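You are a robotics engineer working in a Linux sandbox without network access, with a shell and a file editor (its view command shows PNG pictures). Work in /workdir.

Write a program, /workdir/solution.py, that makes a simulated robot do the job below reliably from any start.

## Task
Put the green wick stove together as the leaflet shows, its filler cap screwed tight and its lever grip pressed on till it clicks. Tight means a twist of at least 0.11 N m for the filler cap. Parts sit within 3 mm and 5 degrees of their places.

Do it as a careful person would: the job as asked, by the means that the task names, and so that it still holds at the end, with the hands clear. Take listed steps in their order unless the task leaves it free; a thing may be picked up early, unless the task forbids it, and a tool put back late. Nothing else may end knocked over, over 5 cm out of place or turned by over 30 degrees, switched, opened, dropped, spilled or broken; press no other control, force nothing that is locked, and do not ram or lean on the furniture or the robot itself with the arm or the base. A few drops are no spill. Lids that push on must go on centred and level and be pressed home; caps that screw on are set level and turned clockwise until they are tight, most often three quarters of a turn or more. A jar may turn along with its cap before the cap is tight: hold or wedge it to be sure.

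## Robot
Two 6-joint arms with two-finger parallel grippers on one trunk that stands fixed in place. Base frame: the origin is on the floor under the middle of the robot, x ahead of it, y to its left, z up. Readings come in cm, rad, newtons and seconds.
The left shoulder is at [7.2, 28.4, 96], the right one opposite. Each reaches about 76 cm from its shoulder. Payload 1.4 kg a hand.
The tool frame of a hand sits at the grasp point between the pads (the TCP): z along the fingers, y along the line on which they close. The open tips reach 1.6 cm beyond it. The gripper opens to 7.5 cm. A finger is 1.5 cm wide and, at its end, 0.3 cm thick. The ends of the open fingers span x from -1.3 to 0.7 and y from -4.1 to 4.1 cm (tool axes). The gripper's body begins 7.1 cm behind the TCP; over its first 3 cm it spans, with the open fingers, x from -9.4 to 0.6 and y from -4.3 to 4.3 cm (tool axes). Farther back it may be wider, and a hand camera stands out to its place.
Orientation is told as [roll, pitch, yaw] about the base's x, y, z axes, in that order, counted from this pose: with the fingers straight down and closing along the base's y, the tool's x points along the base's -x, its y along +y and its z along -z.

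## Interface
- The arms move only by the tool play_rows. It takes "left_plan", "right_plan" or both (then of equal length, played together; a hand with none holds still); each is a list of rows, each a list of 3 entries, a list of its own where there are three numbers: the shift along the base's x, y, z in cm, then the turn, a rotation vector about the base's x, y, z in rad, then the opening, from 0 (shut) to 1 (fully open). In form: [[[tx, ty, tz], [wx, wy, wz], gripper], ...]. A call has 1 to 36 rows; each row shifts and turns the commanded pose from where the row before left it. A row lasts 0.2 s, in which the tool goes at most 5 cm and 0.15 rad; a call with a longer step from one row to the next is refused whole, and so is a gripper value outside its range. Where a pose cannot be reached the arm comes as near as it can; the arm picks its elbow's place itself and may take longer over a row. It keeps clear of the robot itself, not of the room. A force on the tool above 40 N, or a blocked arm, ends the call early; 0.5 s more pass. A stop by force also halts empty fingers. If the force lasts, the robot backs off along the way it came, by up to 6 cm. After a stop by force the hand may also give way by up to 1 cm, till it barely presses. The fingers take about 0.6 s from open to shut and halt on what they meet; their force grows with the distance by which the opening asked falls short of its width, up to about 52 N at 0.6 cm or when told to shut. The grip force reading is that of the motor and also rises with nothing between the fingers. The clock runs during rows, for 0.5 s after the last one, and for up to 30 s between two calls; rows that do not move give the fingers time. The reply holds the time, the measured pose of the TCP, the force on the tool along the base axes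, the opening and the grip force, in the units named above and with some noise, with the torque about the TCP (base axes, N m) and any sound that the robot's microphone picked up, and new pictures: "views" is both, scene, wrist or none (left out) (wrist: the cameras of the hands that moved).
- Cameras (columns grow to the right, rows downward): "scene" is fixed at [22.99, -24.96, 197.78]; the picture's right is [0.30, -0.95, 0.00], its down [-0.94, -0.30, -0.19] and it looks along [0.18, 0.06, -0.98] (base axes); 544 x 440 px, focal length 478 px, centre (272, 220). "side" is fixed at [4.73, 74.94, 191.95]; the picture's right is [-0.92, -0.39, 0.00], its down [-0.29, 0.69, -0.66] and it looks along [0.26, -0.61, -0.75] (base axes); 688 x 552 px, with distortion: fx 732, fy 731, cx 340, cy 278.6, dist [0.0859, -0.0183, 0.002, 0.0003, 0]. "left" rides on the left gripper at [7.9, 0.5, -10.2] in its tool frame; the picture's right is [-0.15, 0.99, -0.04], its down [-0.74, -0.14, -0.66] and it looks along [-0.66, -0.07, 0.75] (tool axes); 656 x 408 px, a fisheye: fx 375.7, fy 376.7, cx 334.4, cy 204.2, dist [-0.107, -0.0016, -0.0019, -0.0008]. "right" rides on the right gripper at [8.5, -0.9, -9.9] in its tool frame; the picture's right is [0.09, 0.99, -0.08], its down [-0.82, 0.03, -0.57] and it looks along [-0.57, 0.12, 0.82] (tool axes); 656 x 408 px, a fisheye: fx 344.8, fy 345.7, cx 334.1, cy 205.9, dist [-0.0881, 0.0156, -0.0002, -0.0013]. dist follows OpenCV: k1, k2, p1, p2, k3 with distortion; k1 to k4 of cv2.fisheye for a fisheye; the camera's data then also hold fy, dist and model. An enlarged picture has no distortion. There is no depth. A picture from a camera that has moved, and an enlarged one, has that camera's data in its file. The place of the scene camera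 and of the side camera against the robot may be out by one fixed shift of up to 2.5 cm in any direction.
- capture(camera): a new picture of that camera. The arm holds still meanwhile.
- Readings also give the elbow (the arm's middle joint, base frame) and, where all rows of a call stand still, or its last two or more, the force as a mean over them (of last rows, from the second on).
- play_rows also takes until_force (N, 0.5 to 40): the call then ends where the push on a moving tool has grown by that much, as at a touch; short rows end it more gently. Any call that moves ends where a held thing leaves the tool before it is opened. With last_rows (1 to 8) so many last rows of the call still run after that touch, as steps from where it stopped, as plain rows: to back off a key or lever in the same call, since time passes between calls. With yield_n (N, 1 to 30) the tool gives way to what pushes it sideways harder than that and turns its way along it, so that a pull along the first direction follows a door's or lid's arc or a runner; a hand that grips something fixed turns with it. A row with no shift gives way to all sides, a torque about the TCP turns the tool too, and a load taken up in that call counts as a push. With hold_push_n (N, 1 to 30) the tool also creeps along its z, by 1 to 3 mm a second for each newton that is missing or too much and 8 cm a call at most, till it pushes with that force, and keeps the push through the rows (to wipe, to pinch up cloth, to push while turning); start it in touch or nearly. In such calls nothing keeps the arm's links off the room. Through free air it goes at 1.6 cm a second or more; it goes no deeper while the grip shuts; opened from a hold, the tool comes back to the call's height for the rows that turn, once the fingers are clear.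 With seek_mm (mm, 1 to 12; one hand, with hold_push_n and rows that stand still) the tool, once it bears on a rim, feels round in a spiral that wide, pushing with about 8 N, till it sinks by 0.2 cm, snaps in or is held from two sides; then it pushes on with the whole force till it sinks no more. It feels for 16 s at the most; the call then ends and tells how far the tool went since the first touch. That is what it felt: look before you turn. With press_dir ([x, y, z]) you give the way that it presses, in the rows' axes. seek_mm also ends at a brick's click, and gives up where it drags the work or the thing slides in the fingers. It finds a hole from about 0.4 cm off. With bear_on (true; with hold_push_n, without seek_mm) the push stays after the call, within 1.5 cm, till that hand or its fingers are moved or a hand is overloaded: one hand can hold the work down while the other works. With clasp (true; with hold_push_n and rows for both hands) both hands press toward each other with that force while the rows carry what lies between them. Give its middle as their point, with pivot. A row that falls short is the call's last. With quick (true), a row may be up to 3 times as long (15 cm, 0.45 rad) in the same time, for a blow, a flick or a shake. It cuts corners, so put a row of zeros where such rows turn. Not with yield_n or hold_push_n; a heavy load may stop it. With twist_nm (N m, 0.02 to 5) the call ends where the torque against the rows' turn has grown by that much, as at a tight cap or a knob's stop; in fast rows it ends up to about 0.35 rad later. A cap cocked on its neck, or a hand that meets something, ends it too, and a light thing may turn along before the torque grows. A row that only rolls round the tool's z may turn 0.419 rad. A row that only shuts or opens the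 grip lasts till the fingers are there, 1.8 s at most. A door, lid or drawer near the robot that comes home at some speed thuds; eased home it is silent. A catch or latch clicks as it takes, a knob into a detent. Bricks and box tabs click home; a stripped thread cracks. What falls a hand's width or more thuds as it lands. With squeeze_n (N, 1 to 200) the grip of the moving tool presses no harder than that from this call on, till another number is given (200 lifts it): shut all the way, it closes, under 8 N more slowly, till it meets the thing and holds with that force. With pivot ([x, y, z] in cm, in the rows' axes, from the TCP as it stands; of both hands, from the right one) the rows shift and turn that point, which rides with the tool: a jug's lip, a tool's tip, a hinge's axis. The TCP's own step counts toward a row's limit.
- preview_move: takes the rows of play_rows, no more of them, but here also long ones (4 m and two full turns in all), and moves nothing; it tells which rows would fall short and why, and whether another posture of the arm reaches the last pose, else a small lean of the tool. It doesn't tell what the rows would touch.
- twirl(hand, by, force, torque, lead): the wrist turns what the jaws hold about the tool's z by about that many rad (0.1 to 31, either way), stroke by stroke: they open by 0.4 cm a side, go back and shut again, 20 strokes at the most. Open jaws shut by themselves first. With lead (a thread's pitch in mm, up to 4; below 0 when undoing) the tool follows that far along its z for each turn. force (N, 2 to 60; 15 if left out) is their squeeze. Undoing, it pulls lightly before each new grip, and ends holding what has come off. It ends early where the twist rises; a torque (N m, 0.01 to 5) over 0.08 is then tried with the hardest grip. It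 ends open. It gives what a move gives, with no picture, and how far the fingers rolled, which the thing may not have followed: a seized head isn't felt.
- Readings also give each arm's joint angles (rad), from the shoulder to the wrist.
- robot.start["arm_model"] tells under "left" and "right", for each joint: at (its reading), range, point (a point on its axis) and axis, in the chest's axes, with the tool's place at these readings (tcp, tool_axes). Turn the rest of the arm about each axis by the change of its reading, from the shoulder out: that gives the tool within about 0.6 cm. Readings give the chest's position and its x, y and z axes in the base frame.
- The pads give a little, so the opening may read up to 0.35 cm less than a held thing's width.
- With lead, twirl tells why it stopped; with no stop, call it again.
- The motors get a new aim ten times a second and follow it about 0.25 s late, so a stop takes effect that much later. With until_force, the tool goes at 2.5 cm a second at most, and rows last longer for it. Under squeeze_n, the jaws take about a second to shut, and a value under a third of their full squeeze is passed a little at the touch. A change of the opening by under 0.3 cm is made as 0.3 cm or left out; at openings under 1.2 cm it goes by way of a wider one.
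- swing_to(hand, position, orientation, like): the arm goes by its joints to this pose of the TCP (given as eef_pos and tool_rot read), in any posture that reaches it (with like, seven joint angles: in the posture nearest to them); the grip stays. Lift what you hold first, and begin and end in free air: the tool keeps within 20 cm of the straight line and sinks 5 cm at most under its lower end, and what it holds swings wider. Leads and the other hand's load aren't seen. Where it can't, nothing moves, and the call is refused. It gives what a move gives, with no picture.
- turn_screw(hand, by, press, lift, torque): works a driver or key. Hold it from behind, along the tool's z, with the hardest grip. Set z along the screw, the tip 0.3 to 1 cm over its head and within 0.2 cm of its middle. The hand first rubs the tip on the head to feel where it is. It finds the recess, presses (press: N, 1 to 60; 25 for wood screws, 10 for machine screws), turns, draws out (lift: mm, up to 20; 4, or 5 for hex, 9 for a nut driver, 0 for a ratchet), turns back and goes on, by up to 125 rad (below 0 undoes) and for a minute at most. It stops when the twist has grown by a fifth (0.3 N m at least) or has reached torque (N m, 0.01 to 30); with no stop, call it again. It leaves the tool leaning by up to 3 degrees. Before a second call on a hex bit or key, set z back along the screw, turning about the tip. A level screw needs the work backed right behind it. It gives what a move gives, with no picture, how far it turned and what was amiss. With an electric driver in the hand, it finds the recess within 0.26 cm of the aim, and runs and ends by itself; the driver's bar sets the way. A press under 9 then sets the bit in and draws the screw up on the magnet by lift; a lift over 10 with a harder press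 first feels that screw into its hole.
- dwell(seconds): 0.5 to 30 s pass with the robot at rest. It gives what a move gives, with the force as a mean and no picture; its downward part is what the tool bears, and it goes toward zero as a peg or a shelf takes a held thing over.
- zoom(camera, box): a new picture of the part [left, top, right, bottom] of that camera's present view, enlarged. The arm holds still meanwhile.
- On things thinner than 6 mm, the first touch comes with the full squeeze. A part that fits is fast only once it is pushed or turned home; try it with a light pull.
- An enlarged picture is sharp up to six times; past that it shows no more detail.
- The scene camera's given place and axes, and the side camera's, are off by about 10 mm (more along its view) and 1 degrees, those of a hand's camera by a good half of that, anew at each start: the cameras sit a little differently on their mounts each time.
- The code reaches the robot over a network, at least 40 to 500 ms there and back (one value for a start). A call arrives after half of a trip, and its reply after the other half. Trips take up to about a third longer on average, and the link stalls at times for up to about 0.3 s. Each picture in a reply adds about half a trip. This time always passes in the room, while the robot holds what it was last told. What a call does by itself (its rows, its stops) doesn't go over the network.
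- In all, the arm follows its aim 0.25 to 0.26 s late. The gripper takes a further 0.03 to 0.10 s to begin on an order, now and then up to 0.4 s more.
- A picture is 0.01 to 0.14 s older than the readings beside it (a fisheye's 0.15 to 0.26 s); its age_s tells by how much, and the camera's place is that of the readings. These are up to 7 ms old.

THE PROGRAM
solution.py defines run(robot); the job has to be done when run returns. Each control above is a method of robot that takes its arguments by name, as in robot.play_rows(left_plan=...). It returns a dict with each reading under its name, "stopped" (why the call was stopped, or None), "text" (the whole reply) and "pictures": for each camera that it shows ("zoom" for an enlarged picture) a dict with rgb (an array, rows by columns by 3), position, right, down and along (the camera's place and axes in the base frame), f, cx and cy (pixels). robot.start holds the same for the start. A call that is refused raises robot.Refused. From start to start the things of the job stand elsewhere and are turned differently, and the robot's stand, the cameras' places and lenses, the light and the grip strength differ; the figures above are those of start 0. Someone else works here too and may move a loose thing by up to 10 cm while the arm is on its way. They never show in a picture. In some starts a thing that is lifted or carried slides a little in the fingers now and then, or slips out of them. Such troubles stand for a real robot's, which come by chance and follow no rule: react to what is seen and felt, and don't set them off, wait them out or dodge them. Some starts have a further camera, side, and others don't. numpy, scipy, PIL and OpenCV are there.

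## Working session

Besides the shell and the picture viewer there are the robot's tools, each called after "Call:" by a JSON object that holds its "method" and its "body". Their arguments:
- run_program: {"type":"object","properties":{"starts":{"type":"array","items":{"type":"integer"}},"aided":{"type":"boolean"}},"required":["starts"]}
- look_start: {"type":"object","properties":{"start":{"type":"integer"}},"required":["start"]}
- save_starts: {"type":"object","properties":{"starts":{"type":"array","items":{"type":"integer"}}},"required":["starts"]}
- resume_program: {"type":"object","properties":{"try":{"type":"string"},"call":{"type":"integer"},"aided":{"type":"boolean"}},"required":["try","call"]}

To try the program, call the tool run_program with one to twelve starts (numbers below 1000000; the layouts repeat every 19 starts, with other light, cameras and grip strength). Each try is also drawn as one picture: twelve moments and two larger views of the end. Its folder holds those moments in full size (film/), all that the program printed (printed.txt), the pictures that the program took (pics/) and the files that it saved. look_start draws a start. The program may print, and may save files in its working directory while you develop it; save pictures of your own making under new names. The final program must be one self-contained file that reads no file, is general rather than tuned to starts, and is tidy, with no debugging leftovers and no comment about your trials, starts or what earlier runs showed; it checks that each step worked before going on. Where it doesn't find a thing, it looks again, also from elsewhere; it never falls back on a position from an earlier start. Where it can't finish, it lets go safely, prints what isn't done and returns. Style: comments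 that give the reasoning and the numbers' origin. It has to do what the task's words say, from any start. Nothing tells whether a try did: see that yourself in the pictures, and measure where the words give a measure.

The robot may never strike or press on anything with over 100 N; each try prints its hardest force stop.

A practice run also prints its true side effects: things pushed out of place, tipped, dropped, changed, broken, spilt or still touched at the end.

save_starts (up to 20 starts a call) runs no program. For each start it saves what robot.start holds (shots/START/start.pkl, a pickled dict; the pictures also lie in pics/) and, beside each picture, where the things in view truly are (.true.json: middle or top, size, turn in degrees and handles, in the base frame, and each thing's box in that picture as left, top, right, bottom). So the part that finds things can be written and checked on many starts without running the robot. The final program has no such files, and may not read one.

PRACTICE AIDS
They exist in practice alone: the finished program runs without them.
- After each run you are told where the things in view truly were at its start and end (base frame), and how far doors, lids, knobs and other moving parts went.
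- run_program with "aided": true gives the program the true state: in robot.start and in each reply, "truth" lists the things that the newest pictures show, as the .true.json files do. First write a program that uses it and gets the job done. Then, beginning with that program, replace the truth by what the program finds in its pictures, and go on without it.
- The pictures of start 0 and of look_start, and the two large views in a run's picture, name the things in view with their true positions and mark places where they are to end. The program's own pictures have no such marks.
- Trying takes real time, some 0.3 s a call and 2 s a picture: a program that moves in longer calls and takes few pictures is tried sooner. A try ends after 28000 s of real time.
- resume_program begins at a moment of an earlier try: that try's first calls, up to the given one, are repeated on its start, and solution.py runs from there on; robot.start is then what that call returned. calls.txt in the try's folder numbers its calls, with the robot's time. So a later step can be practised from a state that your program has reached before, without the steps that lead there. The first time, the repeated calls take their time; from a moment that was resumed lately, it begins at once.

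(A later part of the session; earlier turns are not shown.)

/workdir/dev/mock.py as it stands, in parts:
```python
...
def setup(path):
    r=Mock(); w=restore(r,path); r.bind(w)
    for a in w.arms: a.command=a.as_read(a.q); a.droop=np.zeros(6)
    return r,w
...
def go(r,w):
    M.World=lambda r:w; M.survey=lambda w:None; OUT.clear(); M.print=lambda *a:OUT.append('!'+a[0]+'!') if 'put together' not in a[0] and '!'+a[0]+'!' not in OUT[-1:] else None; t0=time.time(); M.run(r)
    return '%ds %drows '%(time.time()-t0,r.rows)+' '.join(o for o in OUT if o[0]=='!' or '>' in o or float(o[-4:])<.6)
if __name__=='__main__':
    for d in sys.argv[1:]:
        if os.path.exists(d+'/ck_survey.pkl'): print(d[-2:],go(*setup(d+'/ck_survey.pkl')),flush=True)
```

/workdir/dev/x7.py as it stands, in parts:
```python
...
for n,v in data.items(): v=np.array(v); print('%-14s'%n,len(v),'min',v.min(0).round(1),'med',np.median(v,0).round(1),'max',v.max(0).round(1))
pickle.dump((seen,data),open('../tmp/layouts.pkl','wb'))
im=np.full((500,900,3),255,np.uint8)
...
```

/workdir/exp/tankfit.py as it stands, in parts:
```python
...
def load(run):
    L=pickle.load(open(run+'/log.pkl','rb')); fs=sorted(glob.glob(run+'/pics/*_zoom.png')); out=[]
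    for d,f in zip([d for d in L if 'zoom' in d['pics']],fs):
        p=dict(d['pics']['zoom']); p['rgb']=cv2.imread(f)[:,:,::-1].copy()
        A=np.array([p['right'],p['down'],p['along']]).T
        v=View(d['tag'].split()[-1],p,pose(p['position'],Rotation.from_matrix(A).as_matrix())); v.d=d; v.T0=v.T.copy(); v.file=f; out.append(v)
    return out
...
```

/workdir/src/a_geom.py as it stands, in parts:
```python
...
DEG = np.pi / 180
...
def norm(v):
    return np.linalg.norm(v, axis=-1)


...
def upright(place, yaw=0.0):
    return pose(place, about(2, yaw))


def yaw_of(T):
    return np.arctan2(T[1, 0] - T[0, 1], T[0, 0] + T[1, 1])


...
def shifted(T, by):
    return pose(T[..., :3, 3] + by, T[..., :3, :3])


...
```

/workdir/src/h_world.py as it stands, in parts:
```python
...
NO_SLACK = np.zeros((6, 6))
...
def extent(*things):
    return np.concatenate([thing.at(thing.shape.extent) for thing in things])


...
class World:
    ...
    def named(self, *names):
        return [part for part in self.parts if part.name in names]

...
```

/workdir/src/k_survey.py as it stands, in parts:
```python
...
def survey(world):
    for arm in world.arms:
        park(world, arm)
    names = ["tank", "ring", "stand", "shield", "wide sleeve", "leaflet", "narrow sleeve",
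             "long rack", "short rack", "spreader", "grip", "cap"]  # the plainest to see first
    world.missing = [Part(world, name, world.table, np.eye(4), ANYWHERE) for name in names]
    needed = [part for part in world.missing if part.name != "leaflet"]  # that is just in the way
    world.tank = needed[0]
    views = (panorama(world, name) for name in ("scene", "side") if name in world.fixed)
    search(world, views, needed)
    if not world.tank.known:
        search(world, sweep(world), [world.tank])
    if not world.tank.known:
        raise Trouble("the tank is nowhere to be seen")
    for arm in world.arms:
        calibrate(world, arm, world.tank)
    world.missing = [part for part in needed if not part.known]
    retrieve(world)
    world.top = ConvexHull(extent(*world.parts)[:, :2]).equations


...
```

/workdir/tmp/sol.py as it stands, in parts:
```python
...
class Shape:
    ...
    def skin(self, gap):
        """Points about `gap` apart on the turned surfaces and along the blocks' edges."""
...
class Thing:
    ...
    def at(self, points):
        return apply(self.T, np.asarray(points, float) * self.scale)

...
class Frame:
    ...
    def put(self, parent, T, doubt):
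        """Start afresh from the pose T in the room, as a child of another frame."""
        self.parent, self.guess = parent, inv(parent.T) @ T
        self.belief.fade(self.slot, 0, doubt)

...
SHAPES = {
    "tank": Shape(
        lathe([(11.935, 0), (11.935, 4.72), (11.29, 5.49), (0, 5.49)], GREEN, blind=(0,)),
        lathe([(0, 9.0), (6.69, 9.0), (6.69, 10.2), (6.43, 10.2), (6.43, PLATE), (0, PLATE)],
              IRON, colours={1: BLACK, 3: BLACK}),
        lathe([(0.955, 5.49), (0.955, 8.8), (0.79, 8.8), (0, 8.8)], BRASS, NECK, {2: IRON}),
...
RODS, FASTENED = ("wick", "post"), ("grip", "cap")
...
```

```bash
cd /workdir/dev; cat > synth.py <<'E'
"""Offline: planner on synthetic layouts. python synth.py from to"""
from mock import *
seen,data=pickle.load(open('../tmp/layouts.pkl','rb'))
def layout(seed):
    g=np.random.default_rng(seed); r,w=setup(seen[seed%19]+'/ck_survey.pkl')
    order=['tank','leaflet','ring','stand','long rack','short rack','shield','wide sleeve','narrow sleeve','spreader','grip','cap']
    while True:
        placed=[]
        for n in order:
            p=w.named(n)[0]; T0=p.T; m0=p.middle*[1,1,0]
            for k in range(200):
                x,y,_,_,yaw=data[n][g.integers(19)]; c=np.r_[[x,y]+g.normal(0,4,2),0]; v=np.array(data[n])
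                yaw=g.uniform(-180,180) if n in('grip','stand','ring') else yaw+g.normal(0,8 if n!='leaflet' else 0)
                T=upright(c,yaw*DEG-yaw_of(T0))@shifted(T0,-m0); th=p.placed(T); sk=th.at(th.shape.skin(1.))[:,:2]
                if sk[:,0].min()<17.5 or not v[:,0].min()-1<c[0]<v[:,0].max()+1 or min(norm(c[:2]-[7.2,s*28.4]) for s in(1,-1))>v[:,2].max(): continue
                H=ConvexHull(sk).equations
                if all(cdist(sk,o).min()>1.8 and (o@H[:,:2].T+H[:,2]).max(1).min()>0 and (sk@h[:,:2].T+h[:,2]).max(1).min()>0 for o,h in placed): break
            else: break
            p.frame.put(w.table,T,NO_SLACK); placed.append((sk,H))
        else: break
    rods=w.named(*RODS)
    for rod,n in zip(rods,g.permutation([p.name for p in rods])): rod.name=str(n); rod.shape=SHAPES[rod.name]
    w.top=ConvexHull(extent(*w.parts)[:,:2]).equations
    return r,w
if __name__=='__main__':
    for s in ([int(a) for a in sys.argv[1].split(',')] if len(sys.argv)==2 else range(int(sys.argv[1]),int(sys.argv[2]))):
        try: print(s,go(*layout(s)),flush=True)
        except Exception: print(s,'CRASH',traceback.format_exc(),flush=True)
E
timeout 500 python synth.py 0 3
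```

```text
The grip has clicked at 3 N.
The cap is tight at 0.40 N m.
0 24s 2231rows gri:r>/0.67 sta:r/0.42
The grip has clicked at 3 N.
The cap is tight at 0.40 N m.
1 25s 2234rows gri:l>/0.38 shi:r/0.59 sta:r/0.57
The grip has clicked at 3 N.
The cap is tight at 0.40 N m.
2 29s 2325rows spr:l>/0.71 sta:r/0.55
```

```bash
cd /workdir/dev; mkdir -p /workdir/old/built; cp ../solution.py ../old/built/sol_036.py; (OMP_NUM_THREADS=1 OPENBLAS_NUM_THREADS=1 nohup nice -n 19 python synth.py 3 160 > ../tmp/synth1.txt 2>&1 &) ; head -12 ../solution.py; df -h /workdir | tail -1; free -m
```

```text
"""Puts the wick stove together.

Every part has a measured shape, whose edges are fitted to enlarged pictures. One Kalman filter
takes in all fits and so knows the parts' poses as well as the errors of the cameras and arms.
For each step a grasp is chosen that serves both where the part is and where it belongs, if need
be by way of a stop on the table. One arm carries, the other watches from the side, and the part
is looked at before it is taken, before it goes in, before it is let go and after.
"""
import contextlib
import functools
import itertools

/dev/vda        252G   19G   63G  23% /
               total        used        free      shared  buff/cache   available
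Mem:            3984         402        3236          13         641        3581
Swap:              0           0           0
```

Call:
{"method": "run_program", "body": {"starts": [95,104,94,96,98,99,102,103,97,100,101,105]}}

```text
start 95: the program ran to its end; ended at 4722 s after 1752 calls; force stops 0; side effects: none; picture: runs/036_start95/film.png
truly, at the start (base frame, cm): stove tank middle [50.5, -11.5, 79.2], turned -81.0 degrees; stove wick middle [28.0, 4.2, 80.1], turned 105.0 degrees; stove wick middle [40.4, -59.6, 80.1], turned 179.0 degrees; stove wick middle [39.8, -56.3, 80.1], turned 44.0 degrees; stove wick middle [39.1, -53.0, 80.1], turned -53.0 degrees; stove wick middle [37.4, -63.7, 80.1], turned 39.0 degrees; stove wick middle [27.9, 8.4, 80.1], turned -17.0 degrees; stove wick middle [36.1, -57.1, 80.1], turned 74.0 degrees; stove wick middle [28.1, 0.0, 80.1], turned -172.0 degrees; narrow burner sleeve middle [44.0, 29.2, 78.2], turned 163.0 degrees; wide burner sleeve middle [59.2, -40.3, 78.6], turned -24.0 degrees; heat shield middle [30.2, -42.5, 79.1], turned 149.0 degrees; flame spreader middle [30.3, 15.9, 75.8], turned 24.0 degrees; stove post middle [35.4, -53.7, 81.8], turned -132.0 degrees; stove post middle [36.8, -60.4, 81.8], turned -91.0 degrees; stove post middle [41.1, -62.9, 81.8], turned -69.0 degrees
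truly, at the end (base frame, cm): stove tank middle [50.5, -11.5, 79.2], turned -81.0 degrees; stove wick middle [54.2, -13.7, 80.7], turned 27.0 degrees; stove wick middle [48.8, -9.9, 80.7], turned -31.0 degrees; stove wick middle [51.5, -9.5, 80.7], turned 120.0 degrees; stove wick middle [49.8, -16.4, 80.7], turned 83.0 degrees; stove wick middle [47.6, -14.8, 80.7], turned 84.0 degrees; stove wick middle [53.8, -11.1, 80.7], turned -82.0 degrees; stove wick middle [47.2, -12.1, 80.7], turned 128.0 degrees; stove wick middle [52.6, -16.0, 80.7], turned 136.0 degrees; narrow burner sleeve middle [50.7, -12.9, 87.1], turned 87.0 degrees; wide burner sleeve middle [50.8, -12.9, 87.6], turned -15.0 degrees; heat shield middle [50.7, -12.9, 88.0], turned -15.0 degrees; flame spreader middle [50.7, -13.0, 91.5], turned 10.0 degrees; stove post middle [59.5, -11.5, 86.4], turned 14.0 degrees; stove post middle [47.5, -21.3, 86.4], turned -90.0 degrees; stove post middle [45.1, -6.0, 86.4], turned -19.0 degrees
The grip has clicked at 24 N.
The cap is tight at 0.40 N m.
ring: stopped in row 8 (right hand): the held thing left the tool; the commanded pose is now the measured one
The stove is put together, with no part off by over 36% of the limits.

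start 104: the program ran to its end; ended at 5264 s after 2382 calls; force stops 0; side effects: none; picture: runs/036_start104/film.png
truly, at the start (base frame, cm): stove tank middle [59.7, -7.6, 78.0], turned -97.0 degrees; stove wick middle [47.2, -50.5, 79.0], turned -51.0 degrees; stove wick middle [49.1, -46.7, 79.0], turned -79.0 degrees; stove wick middle [36.6, 19.5, 79.0], turned 43.0 degrees; stove wick middle [37.1, 9.4, 79.0], turned 26.0 degrees; stove wick middle [40.4, 19.7, 79.0], turned -15.0 degrees; stove wick middle [40.5, 16.3, 79.0], turned -139.0 degrees; stove wick middle [40.7, 13.0, 79.0], turned -166.0 degrees; stove wick middle [40.9, 9.6, 79.0], turned -7.0 degrees; narrow burner sleeve middle [55.6, 38.3, 77.0], turned -146.0 degrees; wide burner sleeve middle [44.5, -32.3, 77.5], turned 159.0 degrees; heat shield middle [70.5, -27.6, 77.9], turned -2.0 degrees; flame spreader middle [55.3, -33.9, 74.6], turned -85.0 degrees; stove post middle [50.9, -42.9, 80.6], turned 97.0 degrees; stove post middle [37.0, 12.8, 80.6], turned 128.0 degrees; stove post middle [36.8, 16.2, 80.6], turned 173.0 degrees
truly, at the end (base frame, cm): stove tank middle [56.1, -7.3, 78.0], turned -99.0 degrees; stove wick middle [59.3, -7.9, 79.5], turned -53.0 degrees; stove wick middle [57.7, -5.7, 79.5], turned -96.0 degrees; stove wick middle [52.8, -6.9, 79.5], turned 60.0 degrees; stove wick middle [58.8, -10.6, 79.5], turned 4.0 degrees; stove wick middle [54.0, -11.8, 79.5], turned -11.0 degrees; stove wick middle [52.3, -9.6, 79.5], turned -96.0 degrees; stove wick middle [55.0, -5.4, 79.5], turned 143.0 degrees; stove wick middle [56.7, -12.2, 79.5], turned -56.0 degrees; narrow burner sleeve middle [55.7, -8.8, 85.9], turned -160.0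 degrees; wide burner sleeve middle [55.9, -8.7, 86.4], turned -143.0 degrees; heat shield middle [55.9, -8.8, 86.8], turned 2.0 degrees; flame spreader middle [55.7, -8.9, 90.2], turned 6.0 degrees; stove post middle [50.3, -15.7, 85.2], turned 135.0 degrees; stove post middle [52.6, -0.5, 85.2], turned 48.0 degrees; stove post middle [64.6, -10.1, 85.2], turned -133.0 degrees
grip: the grip isn't where it was
The grip has clicked at 12 N.
The cap is tight at 0.42 N m.
wide sleeve: the jaws missed the wide sleeve
wide sleeve: the jaws missed the wide sleeve
wide sleeve: the jaws missed the wide sleeve
wide sleeve: the jaws missed the wide sleeve
stand: stopped in row 16 (left hand): the held thing left the tool; the commanded pose is now the measured one
stand: the stand is nowhere to be seen
stand: the stand is nowhere to be seen
stand: the stand is nowhere to be seen
stand: the stand is nowhere to be seen
stand: the stand is nowhere to be seen
stand: the stand is nowhere to be seen
stand: the stand is nowhere to be seen
Stopped: the stand can't be put in. Not done: stand.

start 94: the program ran to its end; ended at 3440 s after 1602 calls; force stops 0; side effects: none; picture: runs/036_start94/film.png
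truly, at the start (base frame, cm): stove tank middle [45.8, -23.9, 79.9], turned -91.0 degrees; stove wick middle [26.7, -5.8, 80.9], turned 73.0 degrees; stove wick middle [26.4, -9.3, 80.9], turned 115.0 degrees; stove wick middle [30.6, -6.2, 80.9], turned -145.0 degrees; stove wick middle [26.0, -12.8, 80.9], turned -36.0 degrees; stove wick middle [30.7, -66.3, 80.9], turned 133.0 degrees; stove wick middle [30.2, -9.7, 80.9], turned -55.0 degrees; stove wick middle [29.9, -13.2, 80.9], turned -139.0 degrees; stove wick middle [29.8, -70.6, 80.9], turned 25.0 degrees; narrow burner sleeve middle [36.0, 27.4, 78.9], turned 165.0 degrees; wide burner sleeve middle [31.2, -51.0, 79.3], turned 120.0 degrees; heat shield middle [63.6, -44.4, 79.8], turned 157.0 degrees; flame spreader middle [23.5, 19.3, 76.4], turned -65.0 degrees; stove post middle [31.6, -62.0, 82.6], turned 14.0 degrees; stove post middle [25.6, -16.3, 82.6], turned -19.0 degrees; stove post middle [29.5, -16.7, 82.6], turned -41.0 degrees
truly, at the end (base frame, cm): stove tank middle [45.7, -23.9, 79.9], turned -91.0 degrees; stove wick middle [44.3, -22.0, 81.5], turned -17.0 degrees; stove wick middle [49.2, -24.0, 81.5], turned 31.0 degrees; stove wick middle [49.1, -26.9, 81.5], turned 145.0 degrees; stove wick middle [42.2, -26.9, 81.5], turned -149.0 degrees; stove wick middle [47.2, -22.1, 81.5], turned 124.0 degrees; stove wick middle [47.2, -28.9, 81.5], turned -137.0 degrees; stove wick middle [42.3, -24.1, 81.5], turned -109.0 degrees; stove wick middle [44.3, -28.9, 81.5], turned 17.0 degrees; narrow burner sleeve middle [45.8, -25.5, 88.1], turned 172.0 degrees; wide burner sleeve middle [45.7, -25.5, 88.6], turned -139.0 degrees; heat shield middle [45.8, -25.5, 89.1], turned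 -169.0 degrees; flame spreader middle [45.8, -25.5, 92.7], turned -169.0 degrees; stove post middle [41.0, -33.5, 87.4], turned -9.0 degrees; stove post middle [55.0, -25.6, 87.4], turned -40.0 degrees; stove post middle [41.1, -17.4, 87.4], turned -123.0 degrees
The grip has clicked at 21 N.
The cap is tight at 0.73 N m.
spreader: the spreader isn't where it was
The stove is put together, with no part off by over 45% of the limits.

start 96: the program ran to its end; ended at 2826 s after 1380 calls; force stops 0; side effects: none; picture: runs/036_start96/film.png
truly, at the start (base frame, cm): stove tank middle [41.6, -11.1, 78.1], turned -92.0 degrees; stove wick middle [32.6, -39.6, 79.1], turned 136.0 degrees; stove wick middle [36.5, -39.2, 79.1], turned -54.0 degrees; stove wick middle [33.2, -46.5, 79.1], turned -145.0 degrees; stove wick middle [33.5, -50.0, 79.1], turned 91.0 degrees; stove wick middle [36.8, -42.7, 79.1], turned 40.0 degrees; stove wick middle [24.8, 8.8, 79.1], turned -19.0 degrees; stove wick middle [37.1, -46.2, 79.1], turned 49.0 degrees; stove wick middle [37.4, -49.7, 79.1], turned 82.0 degrees; narrow burner sleeve middle [28.7, 33.5, 77.0], turned -155.0 degrees; wide burner sleeve middle [27.8, -31.2, 77.5], turned -90.0 degrees; heat shield middle [52.6, -38.3, 78.0], turned 30.0 degrees; flame spreader middle [25.6, 20.9, 74.6], turned 161.0 degrees; stove post middle [32.9, -43.0, 80.8], turned -121.0 degrees; stove post middle [24.8, 4.5, 80.8], turned -83.0 degrees; stove post middle [24.9, 0.1, 80.8], turned 101.0 degrees
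truly, at the end (base frame, cm): stove tank middle [41.6, -11.1, 78.1], turned -92.0 degrees; stove wick middle [43.1, -9.3, 79.6], turned -105.0 degrees; stove wick middle [42.8, -16.1, 79.6], turned 79.0 degrees; stove wick middle [38.1, -13.9, 79.6], turned -119.0 degrees; stove wick middle [44.9, -11.4, 79.6], turned 136.0 degrees; stove wick middle [38.2, -11.1, 79.6], turned -155.0 degrees; stove wick middle [44.8, -14.2, 79.6], turned -41.0 degrees; stove wick middle [40.2, -9.2, 79.6], turned 151.0 degrees; stove wick middle [40.0, -16.0, 79.6], turned -144.0 degrees; narrow burner sleeve middle [41.4, -12.6, 86.2], turned 63.0 degrees; wide burner sleeve middle [41.5, -12.7, 86.7], turned -39.0 degrees; heat shield middle [41.6, -12.6, 87.2], turned 54.0 degrees; flame spreader middle [41.6, -12.6, 90.8], turned 69.0 degrees; stove post middle [36.6, -20.5, 85.5], turned 0.0 degrees; stove post middle [50.7, -13.0, 85.5], turned -166.0 degrees; stove post middle [37.2, -4.5, 85.5], turned 91.0 degrees
The grip has clicked at 12 N.
The cap is tight at 0.41 N m.
The stove is put together, with no part off by over 35% of the limits.

start 98: the program ran to its end; ended at 3440 s after 1617 calls; force stops 0; side effects: none; picture: runs/036_start98/film.png
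truly, at the start (base frame, cm): stove tank middle [45.9, -13.9, 79.2], turned -76.0 degrees; stove wick middle [24.4, 9.4, 80.2], turned 113.0 degrees; stove wick middle [24.9, 6.0, 80.2], turned 34.0 degrees; stove wick middle [29.2, 3.0, 80.2], turned 54.0 degrees; stove wick middle [25.8, -0.9, 80.2], turned 153.0 degrees; stove wick middle [28.3, 9.9, 80.2], turned 54.0 degrees; stove wick middle [35.1, -53.7, 80.2], turned -69.0 degrees; stove wick middle [34.2, -58.0, 80.2], turned 108.0 degrees; stove wick middle [28.7, 6.5, 80.2], turned 121.0 degrees; narrow burner sleeve middle [31.1, 28.9, 78.1], turned 67.0 degrees; wide burner sleeve middle [44.7, -36.3, 78.6], turned -91.0 degrees; heat shield middle [31.2, -39.4, 79.1], turned -167.0 degrees; flame spreader middle [24.1, -29.7, 75.7], turned 147.0 degrees; stove post middle [29.7, -0.4, 81.8], turned -94.0 degrees; stove post middle [25.4, 2.5, 81.8], turned -96.0 degrees; stove post middle [36.0, -49.5, 81.8], turned 152.0 degrees
truly, at the end (base frame, cm): stove tank middle [45.9, -13.9, 79.2], turned -76.0 degrees; stove wick middle [46.8, -11.8, 80.7], turned 69.0 degrees; stove wick middle [43.3, -17.6, 80.7], turned -27.0 degrees; stove wick middle [42.7, -14.9, 80.7], turned -6.0 degrees; stove wick middle [44.1, -12.5, 80.7], turned 152.0 degrees; stove wick middle [48.4, -18.4, 80.7], turned -81.0 degrees; stove wick middle [49.3, -13.1, 80.7], turned -60.0 degrees; stove wick middle [49.9, -15.9, 80.7], turned -154.0 degrees; stove wick middle [45.8, -19.1, 80.7], turned 104.0 degrees; narrow burner sleeve middle [46.3, -15.5, 87.3], turned 80.0 degrees; wide burner sleeve middle [46.3, -15.2, 87.8], turned 22.0 degrees; heat shield middle [46.3, -15.3, 88.3], turned 177.0 degrees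; flame spreader middle [46.3, -15.4, 91.8], turned 88.0 degrees; stove post middle [43.8, -24.2, 86.6], turned -98.0 degrees; stove post middle [55.2, -13.1, 86.6], turned -109.0 degrees; stove post middle [39.9, -8.8, 86.6], turned -148.0 degrees
The grip has clicked at 15 N.
The cap is tight at 0.65 N m.
narrow sleeve: the narrow sleeve isn't where it was
post: it can't be seen whether the post comes out of its rack
The stove is put together, with no part off by over 37% of the limits.

start 99: the program ran to its end; ended at 4082 s after 1668 calls; force stops 0; side effects: none; picture: runs/036_start99/film.png
truly, at the start (base frame, cm): stove tank middle [59.6, -6.7, 78.5], turned -82.0 degrees; stove wick middle [49.3, -49.0, 79.4], turned 29.0 degrees; stove wick middle [34.4, 9.3, 79.4], turned 52.0 degrees; stove wick middle [35.0, 6.0, 79.4], turned -92.0 degrees; stove wick middle [35.7, 2.7, 79.4], turned -26.0 degrees; stove wick middle [46.8, -45.6, 79.4], turned -59.0 degrees; stove wick middle [38.1, 10.0, 79.4], turned -174.0 degrees; stove wick middle [38.7, 6.7, 79.4], turned 125.0 degrees; stove wick middle [39.4, 3.4, 79.4], turned 170.0 degrees; narrow burner sleeve middle [41.8, 22.9, 77.4], turned 106.0 degrees; wide burner sleeve middle [49.5, -30.3, 77.9], turned -97.0 degrees; heat shield middle [70.7, -34.4, 78.4], turned -109.0 degrees; flame spreader middle [41.0, 30.8, 75.1], turned -50.0 degrees; stove post middle [37.5, 13.4, 81.1], turned 134.0 degrees; stove post middle [33.8, 12.7, 81.1], turned 132.0 degrees; stove post middle [51.8, -52.4, 81.1], turned 11.0 degrees
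truly, at the end (base frame, cm): stove tank middle [59.6, -6.7, 78.5], turned -82.0 degrees; stove wick middle [56.7, -10.0, 80.0], turned 23.0 degrees; stove wick middle [58.9, -11.7, 80.0], turned -76.0 degrees; stove wick middle [62.8, -6.4, 80.0], turned -76.0 degrees; stove wick middle [56.4, -7.3, 80.0], turned -175.0 degrees; stove wick middle [58.0, -5.2, 80.0], turned 132.0 degrees; stove wick middle [60.8, -4.7, 80.0], turned 80.0 degrees; narrow burner sleeve middle [59.8, -8.3, 86.4], turned 123.0 degrees; wide burner sleeve middle [59.8, -8.2, 86.8], turned -92.0 degrees; heat shield middle [59.9, -8.2, 87.3], turned -76.0 degrees; flame spreader middle [59.7, -8.3, 90.7], turned -38.0 degrees; stove post middle [54.3, -1.2, 85.7], turned -132.0 degrees; stove post middle [56.5, -16.5, 85.7], turned 91.0 degrees; stove post middle [68.7, -7.0, 85.7], turned 119.0 degrees; stove top ring middle [59.9, -8.2, 92.5], turned -82.0 degrees; pan support middle [59.9, -8.2, 94.1], turned 98.0 degrees
The grip has clicked at 18 N.
The cap is tight at 0.46 N m.
post: it can't be seen whether the post comes out of its rack
post: the long rack isn't where it was
The stove is put together, with no part off by over 38% of the limits.

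start 102: the program ran to its end; ended at 3341 s after 1627 calls; force stops 0; side effects: none; picture: runs/036_start102/film.png
truly, at the start (base frame, cm): stove tank middle [51.4, -19.8, 78.1], turned -104.0 degrees; stove wick middle [27.4, -52.9, 79.1], turned -48.0 degrees; stove wick middle [34.9, 6.8, 79.1], turned -134.0 degrees; stove wick middle [26.2, -59.8, 79.1], turned 99.0 degrees; stove wick middle [25.6, -63.2, 79.1], turned 150.0 degrees; stove wick middle [31.3, -53.6, 79.1], turned 92.0 degrees; stove wick middle [33.9, 2.5, 79.1], turned 92.0 degrees; stove wick middle [30.0, -60.4, 79.1], turned -145.0 degrees; stove wick middle [29.4, -63.9, 79.1], turned -53.0 degrees; narrow burner sleeve middle [45.6, 22.0, 77.0], turned -63.0 degrees; wide burner sleeve middle [49.2, -45.5, 77.5], turned -78.0 degrees; heat shield middle [30.3, -43.2, 78.0], turned -75.0 degrees; flame spreader middle [31.9, -30.9, 74.6], turned -98.0 degrees; stove post middle [36.0, 11.0, 80.8], turned 15.0 degrees; stove post middle [26.8, -56.3, 80.8], turned -88.0 degrees; stove post middle [30.6, -57.0, 80.8], turned 93.0 degrees
truly, at the end (base frame, cm): stove tank middle [51.4, -19.8, 78.1], turned -104.0 degrees; stove wick middle [53.1, -18.3, 79.6], turned -3.0 degrees; stove wick middle [51.6, -24.9, 79.6], turned 160.0 degrees; stove wick middle [47.4, -21.9, 79.6], turned 47.0 degrees; stove wick middle [54.7, -20.7, 79.6], turned -171.0 degrees; stove wick middle [48.8, -24.2, 79.6], turned 124.0 degrees; stove wick middle [54.0, -23.4, 79.6], turned -43.0 degrees; stove wick middle [48.1, -19.1, 79.6], turned 172.0 degrees; stove wick middle [50.5, -17.7, 79.6], turned 23.0 degrees; narrow burner sleeve middle [51.0, -21.2, 86.2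], turned -169.0 degrees; wide burner sleeve middle [51.0, -21.2, 86.7], turned -17.0 degrees; heat shield middle [51.1, -21.2, 87.2], turned -120.0 degrees; flame spreader middle [51.0, -21.3, 90.7], turned -177.0 degrees; stove post middle [44.7, -27.9, 85.5], turned -51.0 degrees; stove post middle [60.0, -23.4, 85.5], turned -38.0 degrees; stove post middle [48.5, -12.4, 85.5], turned 107.0 degrees
grip: the grip isn't where it was
The grip has clicked at 18 N.
The cap is tight at 0.56 N m.
The stove is put together, with no part off by over 56% of the limits.

start 103: the program ran to its end; ended at 3740 s after 1603 calls; force stops 0; side effects: none; picture: runs/036_start103/film.png
truly, at the start (base frame, cm): stove tank middle [44.6, -25.6, 78.6], turned -93.0 degrees; stove wick middle [32.2, 2.0, 79.6], turned -37.0 degrees; stove wick middle [26.2, -55.4, 79.6], turned 71.0 degrees; stove wick middle [31.7, -4.6, 79.6], turned -143.0 degrees; stove wick middle [32.0, -1.3, 79.6], turned -176.0 degrees; stove wick middle [26.7, -59.5, 79.6], turned 76.0 degrees; stove wick middle [35.7, -1.6, 79.6], turned -1.0 degrees; stove wick middle [35.4, -4.9, 79.6], turned 71.0 degrees; stove wick middle [35.1, -8.3, 79.6], turned -132.0 degrees; narrow burner sleeve middle [35.5, 13.6, 77.6], turned 67.0 degrees; wide burner sleeve middle [52.1, -47.9, 78.1], turned -94.0 degrees; heat shield middle [37.7, -45.9, 78.5], turned -85.0 degrees; flame spreader middle [30.4, -18.4, 75.2], turned -89.0 degrees; stove post middle [31.4, -8.0, 81.2], turned -58.0 degrees; stove post middle [35.9, 1.7, 81.2], turned -176.0 degrees; stove post middle [27.3, -63.7, 81.2], turned -178.0 degrees
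truly, at the end (base frame, cm): stove tank middle [54.0, -24.7, 78.6], turned -93.0 degrees; stove wick middle [52.4, -29.4, 80.1], turned -70.0 degrees; stove wick middle [57.0, -27.7, 80.1], turned 128.0 degrees; stove wick middle [50.5, -27.3, 80.1], turned -145.0 degrees; stove wick middle [57.2, -25.1, 80.1], turned 112.0 degrees; stove wick middle [52.8, -22.8, 80.1], turned 155.0 degrees; stove wick middle [55.5, -22.9, 80.1], turned -65.0 degrees; stove wick middle [55.1, -29.5, 80.1], turned 9.0 degrees; stove wick middle [50.7, -24.6, 80.1], turned 104.0 degrees; narrow burner sleeve middle [54.0, -26.1, 86.4], turned 34.0 degrees; wide burner sleeve middle [54.0, -26.1, 86.9], turned -152.0 degrees; heat shield middle [53.9, -26.1, 87.4], turned -155.0 degrees; flame spreader middle [53.9, -26.2, 90.8], turned 141.0 degrees; stove post middle [49.9, -18.3, 85.7], turned -28.0 degrees; stove post middle [49.0, -33.6, 85.7], turned 98.0 degrees; stove post middle [62.7, -26.7, 85.7], turned -121.0 degrees
The grip has clicked at 15 N.
The cap is tight at 0.51 N m.
The stove is put together, with no part off by over 41% of the limits.

start 97: the program ran to its end; ended at 1983 s after 1538 calls; force stops 0; side effects: none; picture: runs/036_start97/film.png
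truly, at the start (base frame, cm): stove tank middle [46.0, -19.1, 79.8], turned 162.0 degrees; stove wick middle [24.2, -55.9, 80.8], turned 20.0 degrees; stove wick middle [23.8, -59.5, 80.8], turned -120.0 degrees; stove wick middle [23.4, -63.1, 80.8], turned -145.0 degrees; stove wick middle [23.1, -66.7, 80.8], turned -8.0 degrees; stove wick middle [28.2, -56.4, 80.8], turned 13.0 degrees; stove wick middle [27.8, -59.9, 80.8], turned -138.0 degrees; stove wick middle [27.4, -63.5, 80.8], turned 151.0 degrees; stove wick middle [27.0, -67.1, 80.8], turned -31.0 degrees; narrow burner sleeve middle [38.1, 28.7, 78.7], turned -10.0 degrees; wide burner sleeve middle [29.6, -39.3, 79.2], turned -91.0 degrees; heat shield middle [49.9, -44.4, 79.7], turned -20.0 degrees; flame spreader middle [52.5, 25.5, 76.1], turned 109.0 degrees; stove post middle [29.6, 5.0, 82.5], turned -3.0 degrees; stove post middle [30.3, 0.5, 82.5], turned -24.0 degrees; stove post middle [30.9, -3.9, 82.5], turned 59.0 degrees
truly, at the end (base frame, cm): stove tank middle [46.0, -19.1, 79.8], turned 162.0 degrees; stove wick middle [46.9, -15.7, 81.4], turned 11.0 degrees; stove wick middle [44.2, -14.8, 81.4], turned -2.0 degrees; stove wick middle [47.3, -21.0, 81.4], turned -87.0 degrees; stove wick middle [48.3, -18.3, 81.4], turned 62.0 degrees; stove wick middle [44.9, -22.3, 81.4], turned 2.0 degrees; stove wick middle [41.5, -16.1, 81.4], turned -139.0 degrees; stove wick middle [40.7, -18.8, 81.4], turned -160.0 degrees; stove wick middle [42.0, -21.5, 81.4], turned 86.0 degrees; narrow burner sleeve middle [44.6, -18.6, 88.2], turned -13.0 degrees; wide burner sleeve middle [44.5, -18.5, 88.7], turned -15.0 degrees; heat shield middle [44.5, -18.6, 89.2], turned 17.0 degrees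; flame spreader middle [44.5, -18.6, 92.8], turned -77.0 degrees; stove post middle [53.8, -16.6, 87.4], turned -44.0 degrees; stove post middle [41.6, -27.6, 87.4], turned -95.0 degrees; stove post middle [38.1, -11.5, 87.4], turned 56.0 degrees
The grip has clicked at 15 N.
The cap is tight at 0.35 N m.
The stove is put together, with no part off by over 32% of the limits.

start 100: the program ran to its end; ended at 368 s after 217 calls; force stops 0; side effects: none; picture: runs/036_start100/film.png
truly, at the start (base frame, cm): stove tank middle [53.8, 11.6, 78.3], turned -85.0 degrees; stove wick middle [45.0, -32.0, 79.2], turned 81.0 degrees; stove wick middle [44.1, -28.6, 79.2], turned 80.0 degrees; stove wick middle [43.3, -25.1, 79.2], turned -158.0 degrees; stove wick middle [42.4, -21.7, 79.2], turned 31.0 degrees; stove wick middle [41.2, -33.0, 79.2], turned 0.0 degrees; stove wick middle [40.3, -29.6, 79.2], turned 18.0 degrees; stove wick middle [39.4, -26.1, 79.2], turned -27.0 degrees; stove wick middle [38.5, -22.7, 79.2], turned -14.0 degrees; narrow burner sleeve middle [59.7, 51.8, 77.2], turned -49.0 degrees; wide burner sleeve middle [35.5, -10.8, 77.7], turned -118.0 degrees; heat shield middle [65.6, -11.4, 78.2], turned -94.0 degrees; flame spreader middle [42.5, 52.9, 74.6], turned 121.0 degrees; stove post middle [36.7, 28.4, 81.0], turned 110.0 degrees; stove post middle [37.5, 32.8, 81.0], turned 92.0 degrees; stove post middle [38.4, 37.2, 81.0], turned -143.0 degrees
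truly, at the end (base frame, cm): stove tank middle [53.8, 11.6, 78.3], turned -85.0 degrees; stove wick middle [45.0, -32.0, 79.2], turned 81.0 degrees; stove wick middle [44.1, -28.6, 79.2], turned 80.0 degrees; stove wick middle [43.3, -25.1, 79.2], turned -158.0 degrees; stove wick middle [42.4, -21.7, 79.2], turned 31.0 degrees; stove wick middle [41.2, -33.0, 79.2], turned 0.0 degrees; stove wick middle [40.3, -29.6, 79.2], turned 18.0 degrees; stove wick middle [39.4, -26.1, 79.2], turned -27.0 degrees; stove wick middle [38.5, -22.7, 79.2], turned -14.0 degrees; narrow burner sleeve middle [59.7, 51.8, 77.2], turned -49.0 degrees; wide burner sleeve middle [35.5, -10.8, 77.7], turned -118.0 degrees; heat shield middle [65.6, -11.4, 78.2], turned -94.0 degrees; flame spreader middle [42.5, 52.9, 74.6], turned 121.0 degrees; stove post middle [36.7, 28.4, 81.0], turned 110.0 degrees; stove post middle [37.5, 32.8, 81.0], turned 92.0 degrees; stove post middle [38.4, 37.2, 81.0], turned -143.0 degrees
The grip has clicked at 15 N.
cap: the cap isn't where it was
cap: no hand can get the cap to a place
cap: no hand can get the cap to a place
cap: no hand can get the cap to a place
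cap: no hand can get the cap to a place
cap: no hand can get the cap to a place
cap: no hand can get the cap to a place
cap: no hand can get the cap to a place
Stopped: the cap can't be put in. Not done: cap, wick, narrow sleeve, spreader, wide sleeve, shield, post, ring, stand.

start 101: the program ran to its end; ended at 1505 s after 1510 calls; force stops 0; side effects: none; picture: runs/036_start101/film.png
truly, at the start (base frame, cm): stove tank middle [60.9, -7.7, 78.1], turned -80.0 degrees; stove wick middle [40.6, 21.7, 79.1], turned 171.0 degrees; stove wick middle [40.9, 18.2, 79.1], turned -69.0 degrees; stove wick middle [41.3, 14.7, 79.1], turned 148.0 degrees; stove wick middle [41.7, 11.2, 79.1], turned -87.0 degrees; stove wick middle [44.5, 22.1, 79.1], turned 86.0 degrees; stove wick middle [44.8, 18.6, 79.1], turned 156.0 degrees; stove wick middle [45.2, 15.1, 79.1], turned -41.0 degrees; stove wick middle [45.6, 11.6, 79.1], turned -97.0 degrees; narrow burner sleeve middle [67.0, 40.0, 77.1], turned -72.0 degrees; wide burner sleeve middle [68.0, -37.2, 77.6], turned -106.0 degrees; heat shield middle [50.0, -36.2, 78.0], turned -38.0 degrees; flame spreader middle [41.5, 37.6, 74.6], turned 109.0 degrees; stove post middle [47.2, -45.7, 80.9], turned 150.0 degrees; stove post middle [46.2, -50.1, 80.9], turned -135.0 degrees; stove post middle [45.3, -54.4, 80.9], turned -76.0 degrees
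truly, at the end (base frame, cm): stove tank middle [60.9, -7.7, 78.1], turned -79.0 degrees; stove wick middle [62.0, -5.6, 79.7], turned 128.0 degrees; stove wick middle [64.4, -7.2, 79.7], turned -75.0 degrees; stove wick middle [63.3, -12.3, 79.7], turned 136.0 degrees; stove wick middle [64.8, -10.1, 79.7], turned -99.0 degrees; stove wick middle [57.5, -8.4, 79.7], turned 46.0 degrees; stove wick middle [58.0, -11.3, 79.7], turned 144.0 degrees; stove wick middle [59.2, -6.1, 79.7], turned -68.0 degrees; stove wick middle [60.4, -12.9, 79.7], turned -110.0 degrees; narrow burner sleeve middle [61.2, -9.2, 86.4], turned -131.0 degrees; wide burner sleeve middle [61.3, -9.1, 86.9], turned 1.0 degrees; heat shield middle [61.3, -9.3, 87.4], turned -24.0 degrees; flame spreader middle [61.1, -9.1, 91.0], turned -106.0 degrees; stove post middle [70.4, -7.5, 85.7], turned -102.0 degrees; stove post middle [55.1, -2.1, 85.7], turned -12.0 degrees; stove post middle [58.1, -18.0, 85.7], turned -51.0 degrees
The grip has clicked at 18 N.
The cap is tight at 0.48 N m.
The stove is put together, with no part off by over 48% of the limits.

start 105: the program ran to its end; ended at 1724 s after 1450 calls; force stops 0; side effects: none; picture: runs/036_start105/film.png
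truly, at the start (base frame, cm): stove tank middle [41.8, -10.6, 78.8], turned -100.0 degrees; stove wick middle [29.9, -57.7, 79.8], turned -34.0 degrees; stove wick middle [29.6, -54.1, 79.8], turned 142.0 degrees; stove wick middle [29.2, -50.6, 79.8], turned 6.0 degrees; stove wick middle [28.9, -47.1, 79.8], turned -9.0 degrees; stove wick middle [26.0, -58.1, 79.8], turned -20.0 degrees; stove wick middle [25.6, -54.5, 79.8], turned -171.0 degrees; stove wick middle [25.3, -51.0, 79.8], turned 47.0 degrees; stove wick middle [24.9, -47.5, 79.8], turned 84.0 degrees; narrow burner sleeve middle [42.5, 30.9, 77.7], turned -77.0 degrees; wide burner sleeve middle [35.4, -33.3, 78.2], turned 26.0 degrees; heat shield middle [61.1, -33.0, 78.7], turned -168.0 degrees; flame spreader middle [23.4, -29.5, 75.2], turned 111.0 degrees; stove post middle [28.4, 6.6, 81.5], turned 107.0 degrees; stove post middle [27.6, 11.0, 81.5], turned -143.0 degrees; stove post middle [26.8, 15.3, 81.5], turned 144.0 degrees
truly, at the end (base frame, cm): stove tank middle [41.7, -10.5, 78.8], turned -101.0 degrees; stove wick middle [43.4, -8.9, 80.4], turned 74.0 degrees; stove wick middle [42.1, -15.8, 80.4], turned -123.0 degrees; stove wick middle [40.6, -8.4, 80.4], turned 156.0 degrees; stove wick middle [38.3, -10.0, 80.4], turned 46.0 degrees; stove wick middle [44.5, -14.1, 80.4], turned 76.0 degrees; stove wick middle [45.1, -11.2, 80.4], turned -86.0 degrees; stove wick middle [39.4, -15.2, 80.4], turned 132.0 degrees; stove wick middle [37.8, -12.8, 80.4], turned 142.0 degrees; narrow burner sleeve middle [41.4, -12.1, 87.1], turned -77.0 degrees; wide burner sleeve middle [41.4, -12.0, 87.6], turned 77.0 degrees; heat shield middle [41.5, -12.2, 88.1], turned -84.0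 degrees; flame spreader middle [41.5, -12.2, 91.7], turned -176.0 degrees; stove post middle [35.4, -19.2, 86.3], turned 127.0 degrees; stove post middle [38.3, -3.3, 86.3], turned -154.0 degrees; stove post middle [50.6, -13.8, 86.3], turned 96.0 degrees
The grip has clicked at 18 N.
The cap is tight at 0.53 N m.
The stove is put together, with no part off by over 36% of the limits.
```

View /workdir/runs/036_start100/film.png

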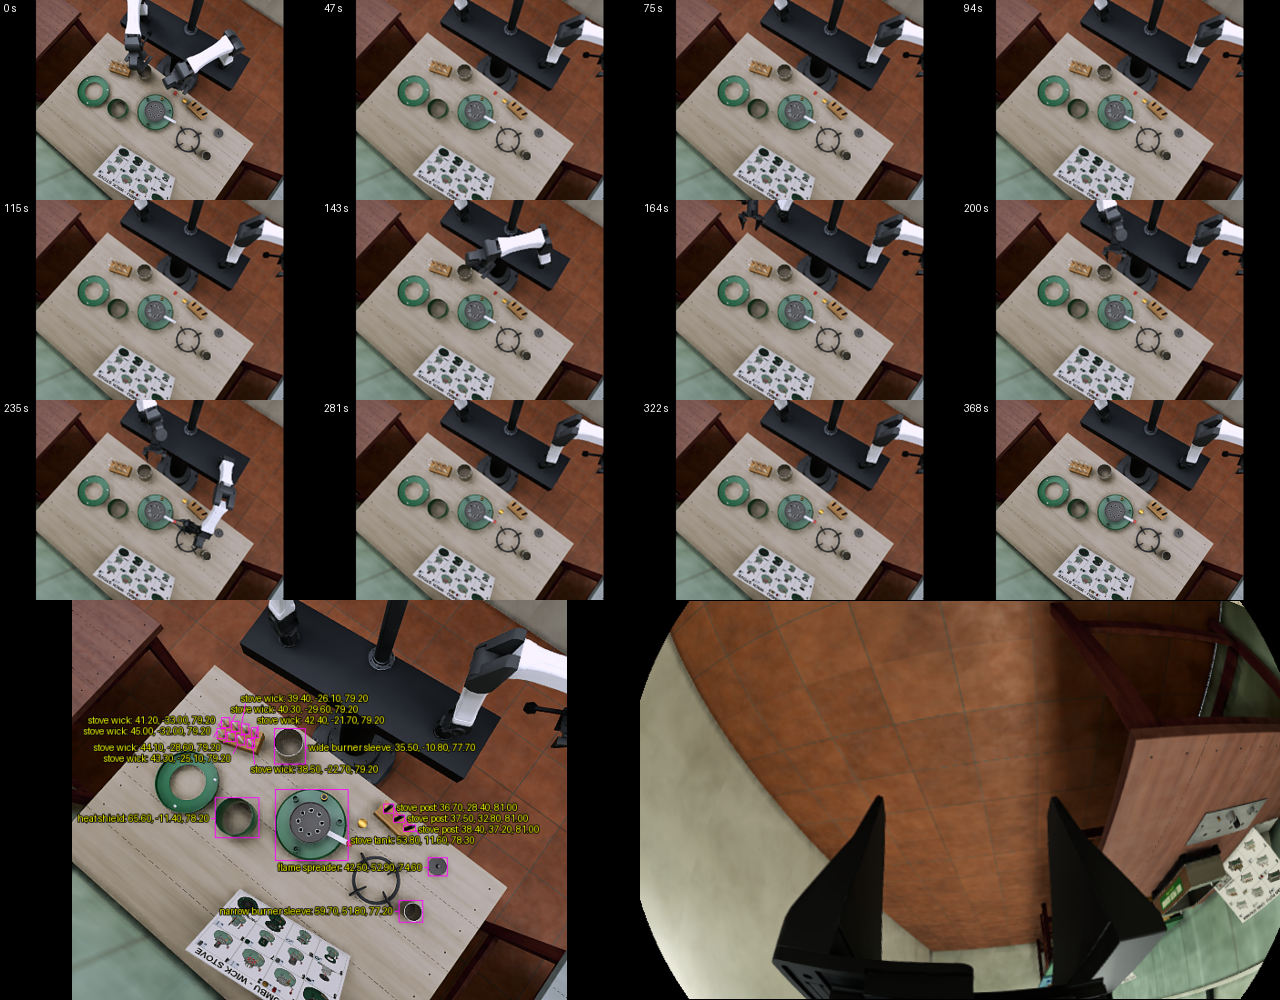

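View /workdir/runs/036_start104/film.png

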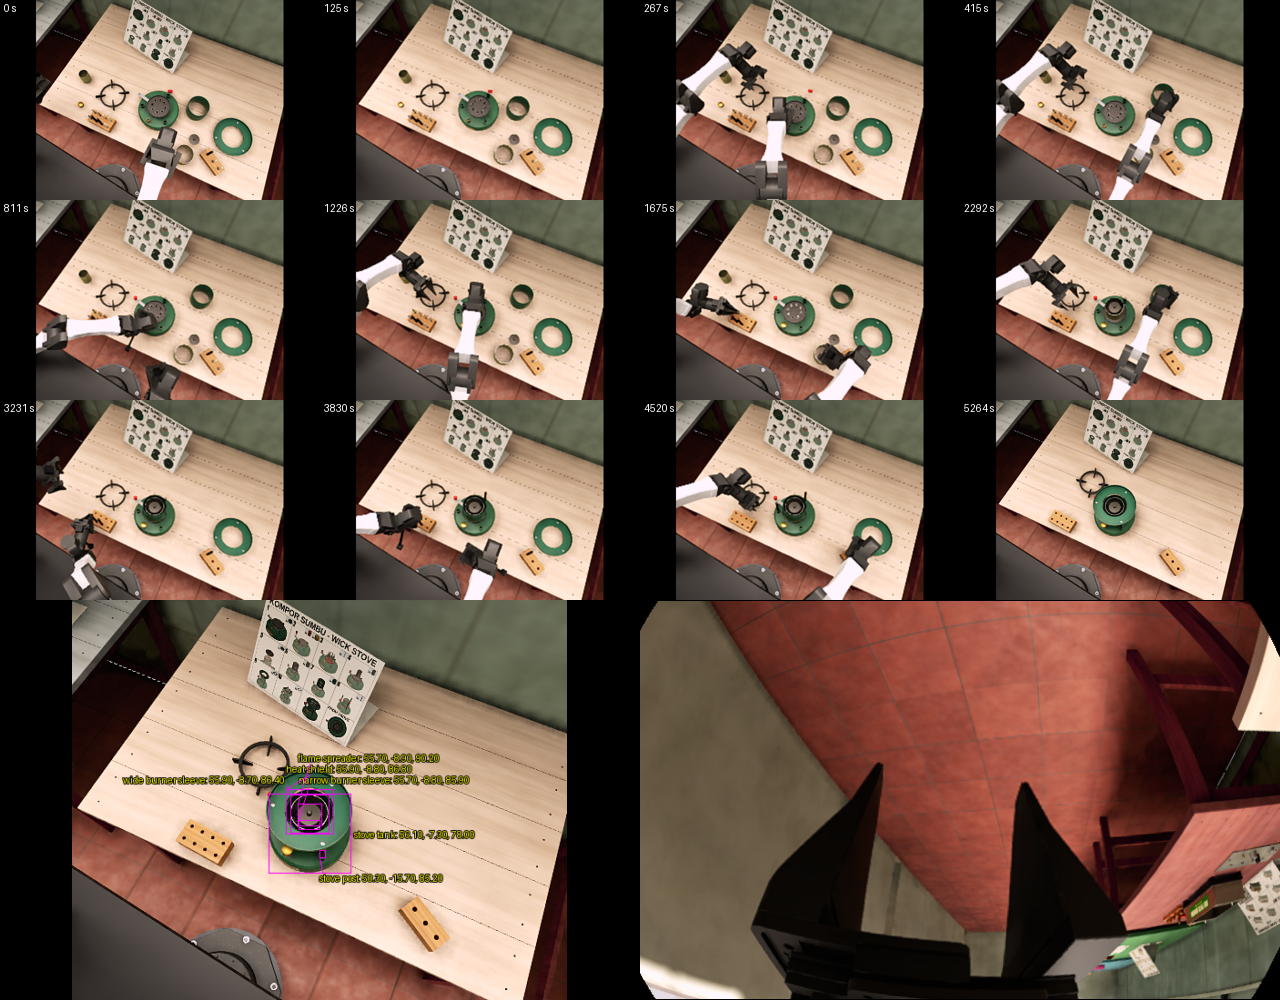

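```bash
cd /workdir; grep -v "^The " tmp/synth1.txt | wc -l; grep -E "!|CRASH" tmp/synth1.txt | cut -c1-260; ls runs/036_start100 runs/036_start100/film
```

```text
157
19 39s 2316rows gri:r>/0.65 wic:r/0.55 !stand: no hand can get the stand to a place! !Stopped: the stand can't be put in. Not done: stand.!
93 41s 2240rows spr:l>/0.71 !stand: no hand can get the stand to a place! !Stopped: the stand can't be put in. Not done: stand.!
103 27s 2308rows wic:r/0.59 shi:r/0.56 !stand: no hand can get the stand to a place! !Stopped: the stand can't be put in. Not done: stand.!
runs/036_start100:
calls.txt
film
film.png
pics
printed.txt
solution.py

runs/036_start100/film:
00_0s.png
01_47s.png
02_75s.png
03_94s.png
04_115s.png
05_143s.png
06_164s.png
07_200s.png
08_235s.png
09_281s.png
10_322s.png
11_368s.png
```

```bash
cd /workdir; ls runs/036_start104/pics/*.png | sed 's/.*\///' | sort -n | tail -45 | tr '\n' ' '; tail -95 runs/036_start104/calls.txt | awk '{printf "%s:%s ", $1, substr($4,1,1)}'; echo; for d in runs/03[345]_*; do grep -E "===== (wide|shield)|hold (wide|shield)" $d/log.txt | awk '/=====/{for(i=1;i<=NF;i++) if($i=="tilt") t=$(i+1)} /hold/{printf "%s t%s g%s\n",substr($3,1,2),t,$NF}'; done | sort | uniq | tr '\n' ';'
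```

```text
2368_zoom.png 2369_zoom.png 2372_zoom.png 2374_zoom.png 2375_zoom.png 2376_zoom.png 2377_zoom.png 2380_zoom.png 2381_zoom.png 2382_zoom.png 2383_zoom.png 2385_zoom.png 2386_zoom.png 2387_zoom.png 2389_zoom.png 2390_zoom.png 2391_zoom.png 2393_zoom.png 2394_zoom.png 2395_zoom.png 2397_zoom.png 2398_zoom.png 2399_zoom.png 2401_zoom.png 2404_zoom.png 2406_zoom.png 2408_zoom.png 2410_zoom.png 2411_zoom.png 2412_zoom.png 2413_zoom.png 2415_zoom.png 2417_zoom.png 2418_zoom.png 2419_zoom.png 2420_zoom.png 2422_zoom.png 2424_zoom.png 2425_zoom.png 2426_zoom.png 2432_zoom.png 2437_zoom.png 2442_zoom.png 2447_zoom.png 2452_zoom.png 2288:p 2289:z 2290:z 2291:z 2292:p 2293:p 2294:z 2295:p 2296:z 2297:z 2298:z 2299:z 2300:p 2301:p 2302:z 2303:z 2304:z 2305:z 2306:p 2307:z 2308:z 2309:z 2310:p 2311:z 2312:z 2313:z 2314:p 2315:z 2316:z 2317:z 2318:p 2319:z 2320:z 2321:z 2322:p 2323:z 2324:p 2325:p 2326:z 2327:p 2328:z 2329:p 2330:z 2331:p 2332:z 2333:z 2334:z 2335:z 2336:p 2337:z 2338:p 2339:z 2340:z 2341:z 2342:z 2343:p 2344:z 2345:p 2346:z 2347:z 2348:z 2349:p 2350:p 2351:p 2352:p 2353:p 2354:z 2355:p 2356:p 2357:p 2358:p 2359:z 2360:p 2361:p 2362:p 2363:p 2364:z 2365:p 2366:p 2367:p 2368:p 2369:z 2370:p 2371:p 2372:p 2373:p 2374:z 2375:p 2376:p 2377:p 2378:p 2379:p 2380:p 2381:p 2382:p 
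sh t30 g0.3;sh t38 g0.21;sh t38 g0.24;sh t38 g0.27;sh t38 g0.28;sh t38 g0.29;sh t38 g0.3;sh t38 g0.31;sh t45 g0.24;sh t45 g0.28;sh t45 g0.29;sh t45 g0.3;sh t52 g0.3;sh t60 g0.35;sh t68 g0.44;wi t30 g0.27;wi t30 g0.3;wi t30 g0.31;wi t38 g0.28;wi t38 g0.29;wi t38 g0.3;wi t38 g0.31;wi t45 g0.33;wi t45 g0.34;wi t45 g0.36;wi t52 g0.38;wi t52 g0.41;wi t60 g0.52;wi t60 g0.53;wi t60 g0.54;
```

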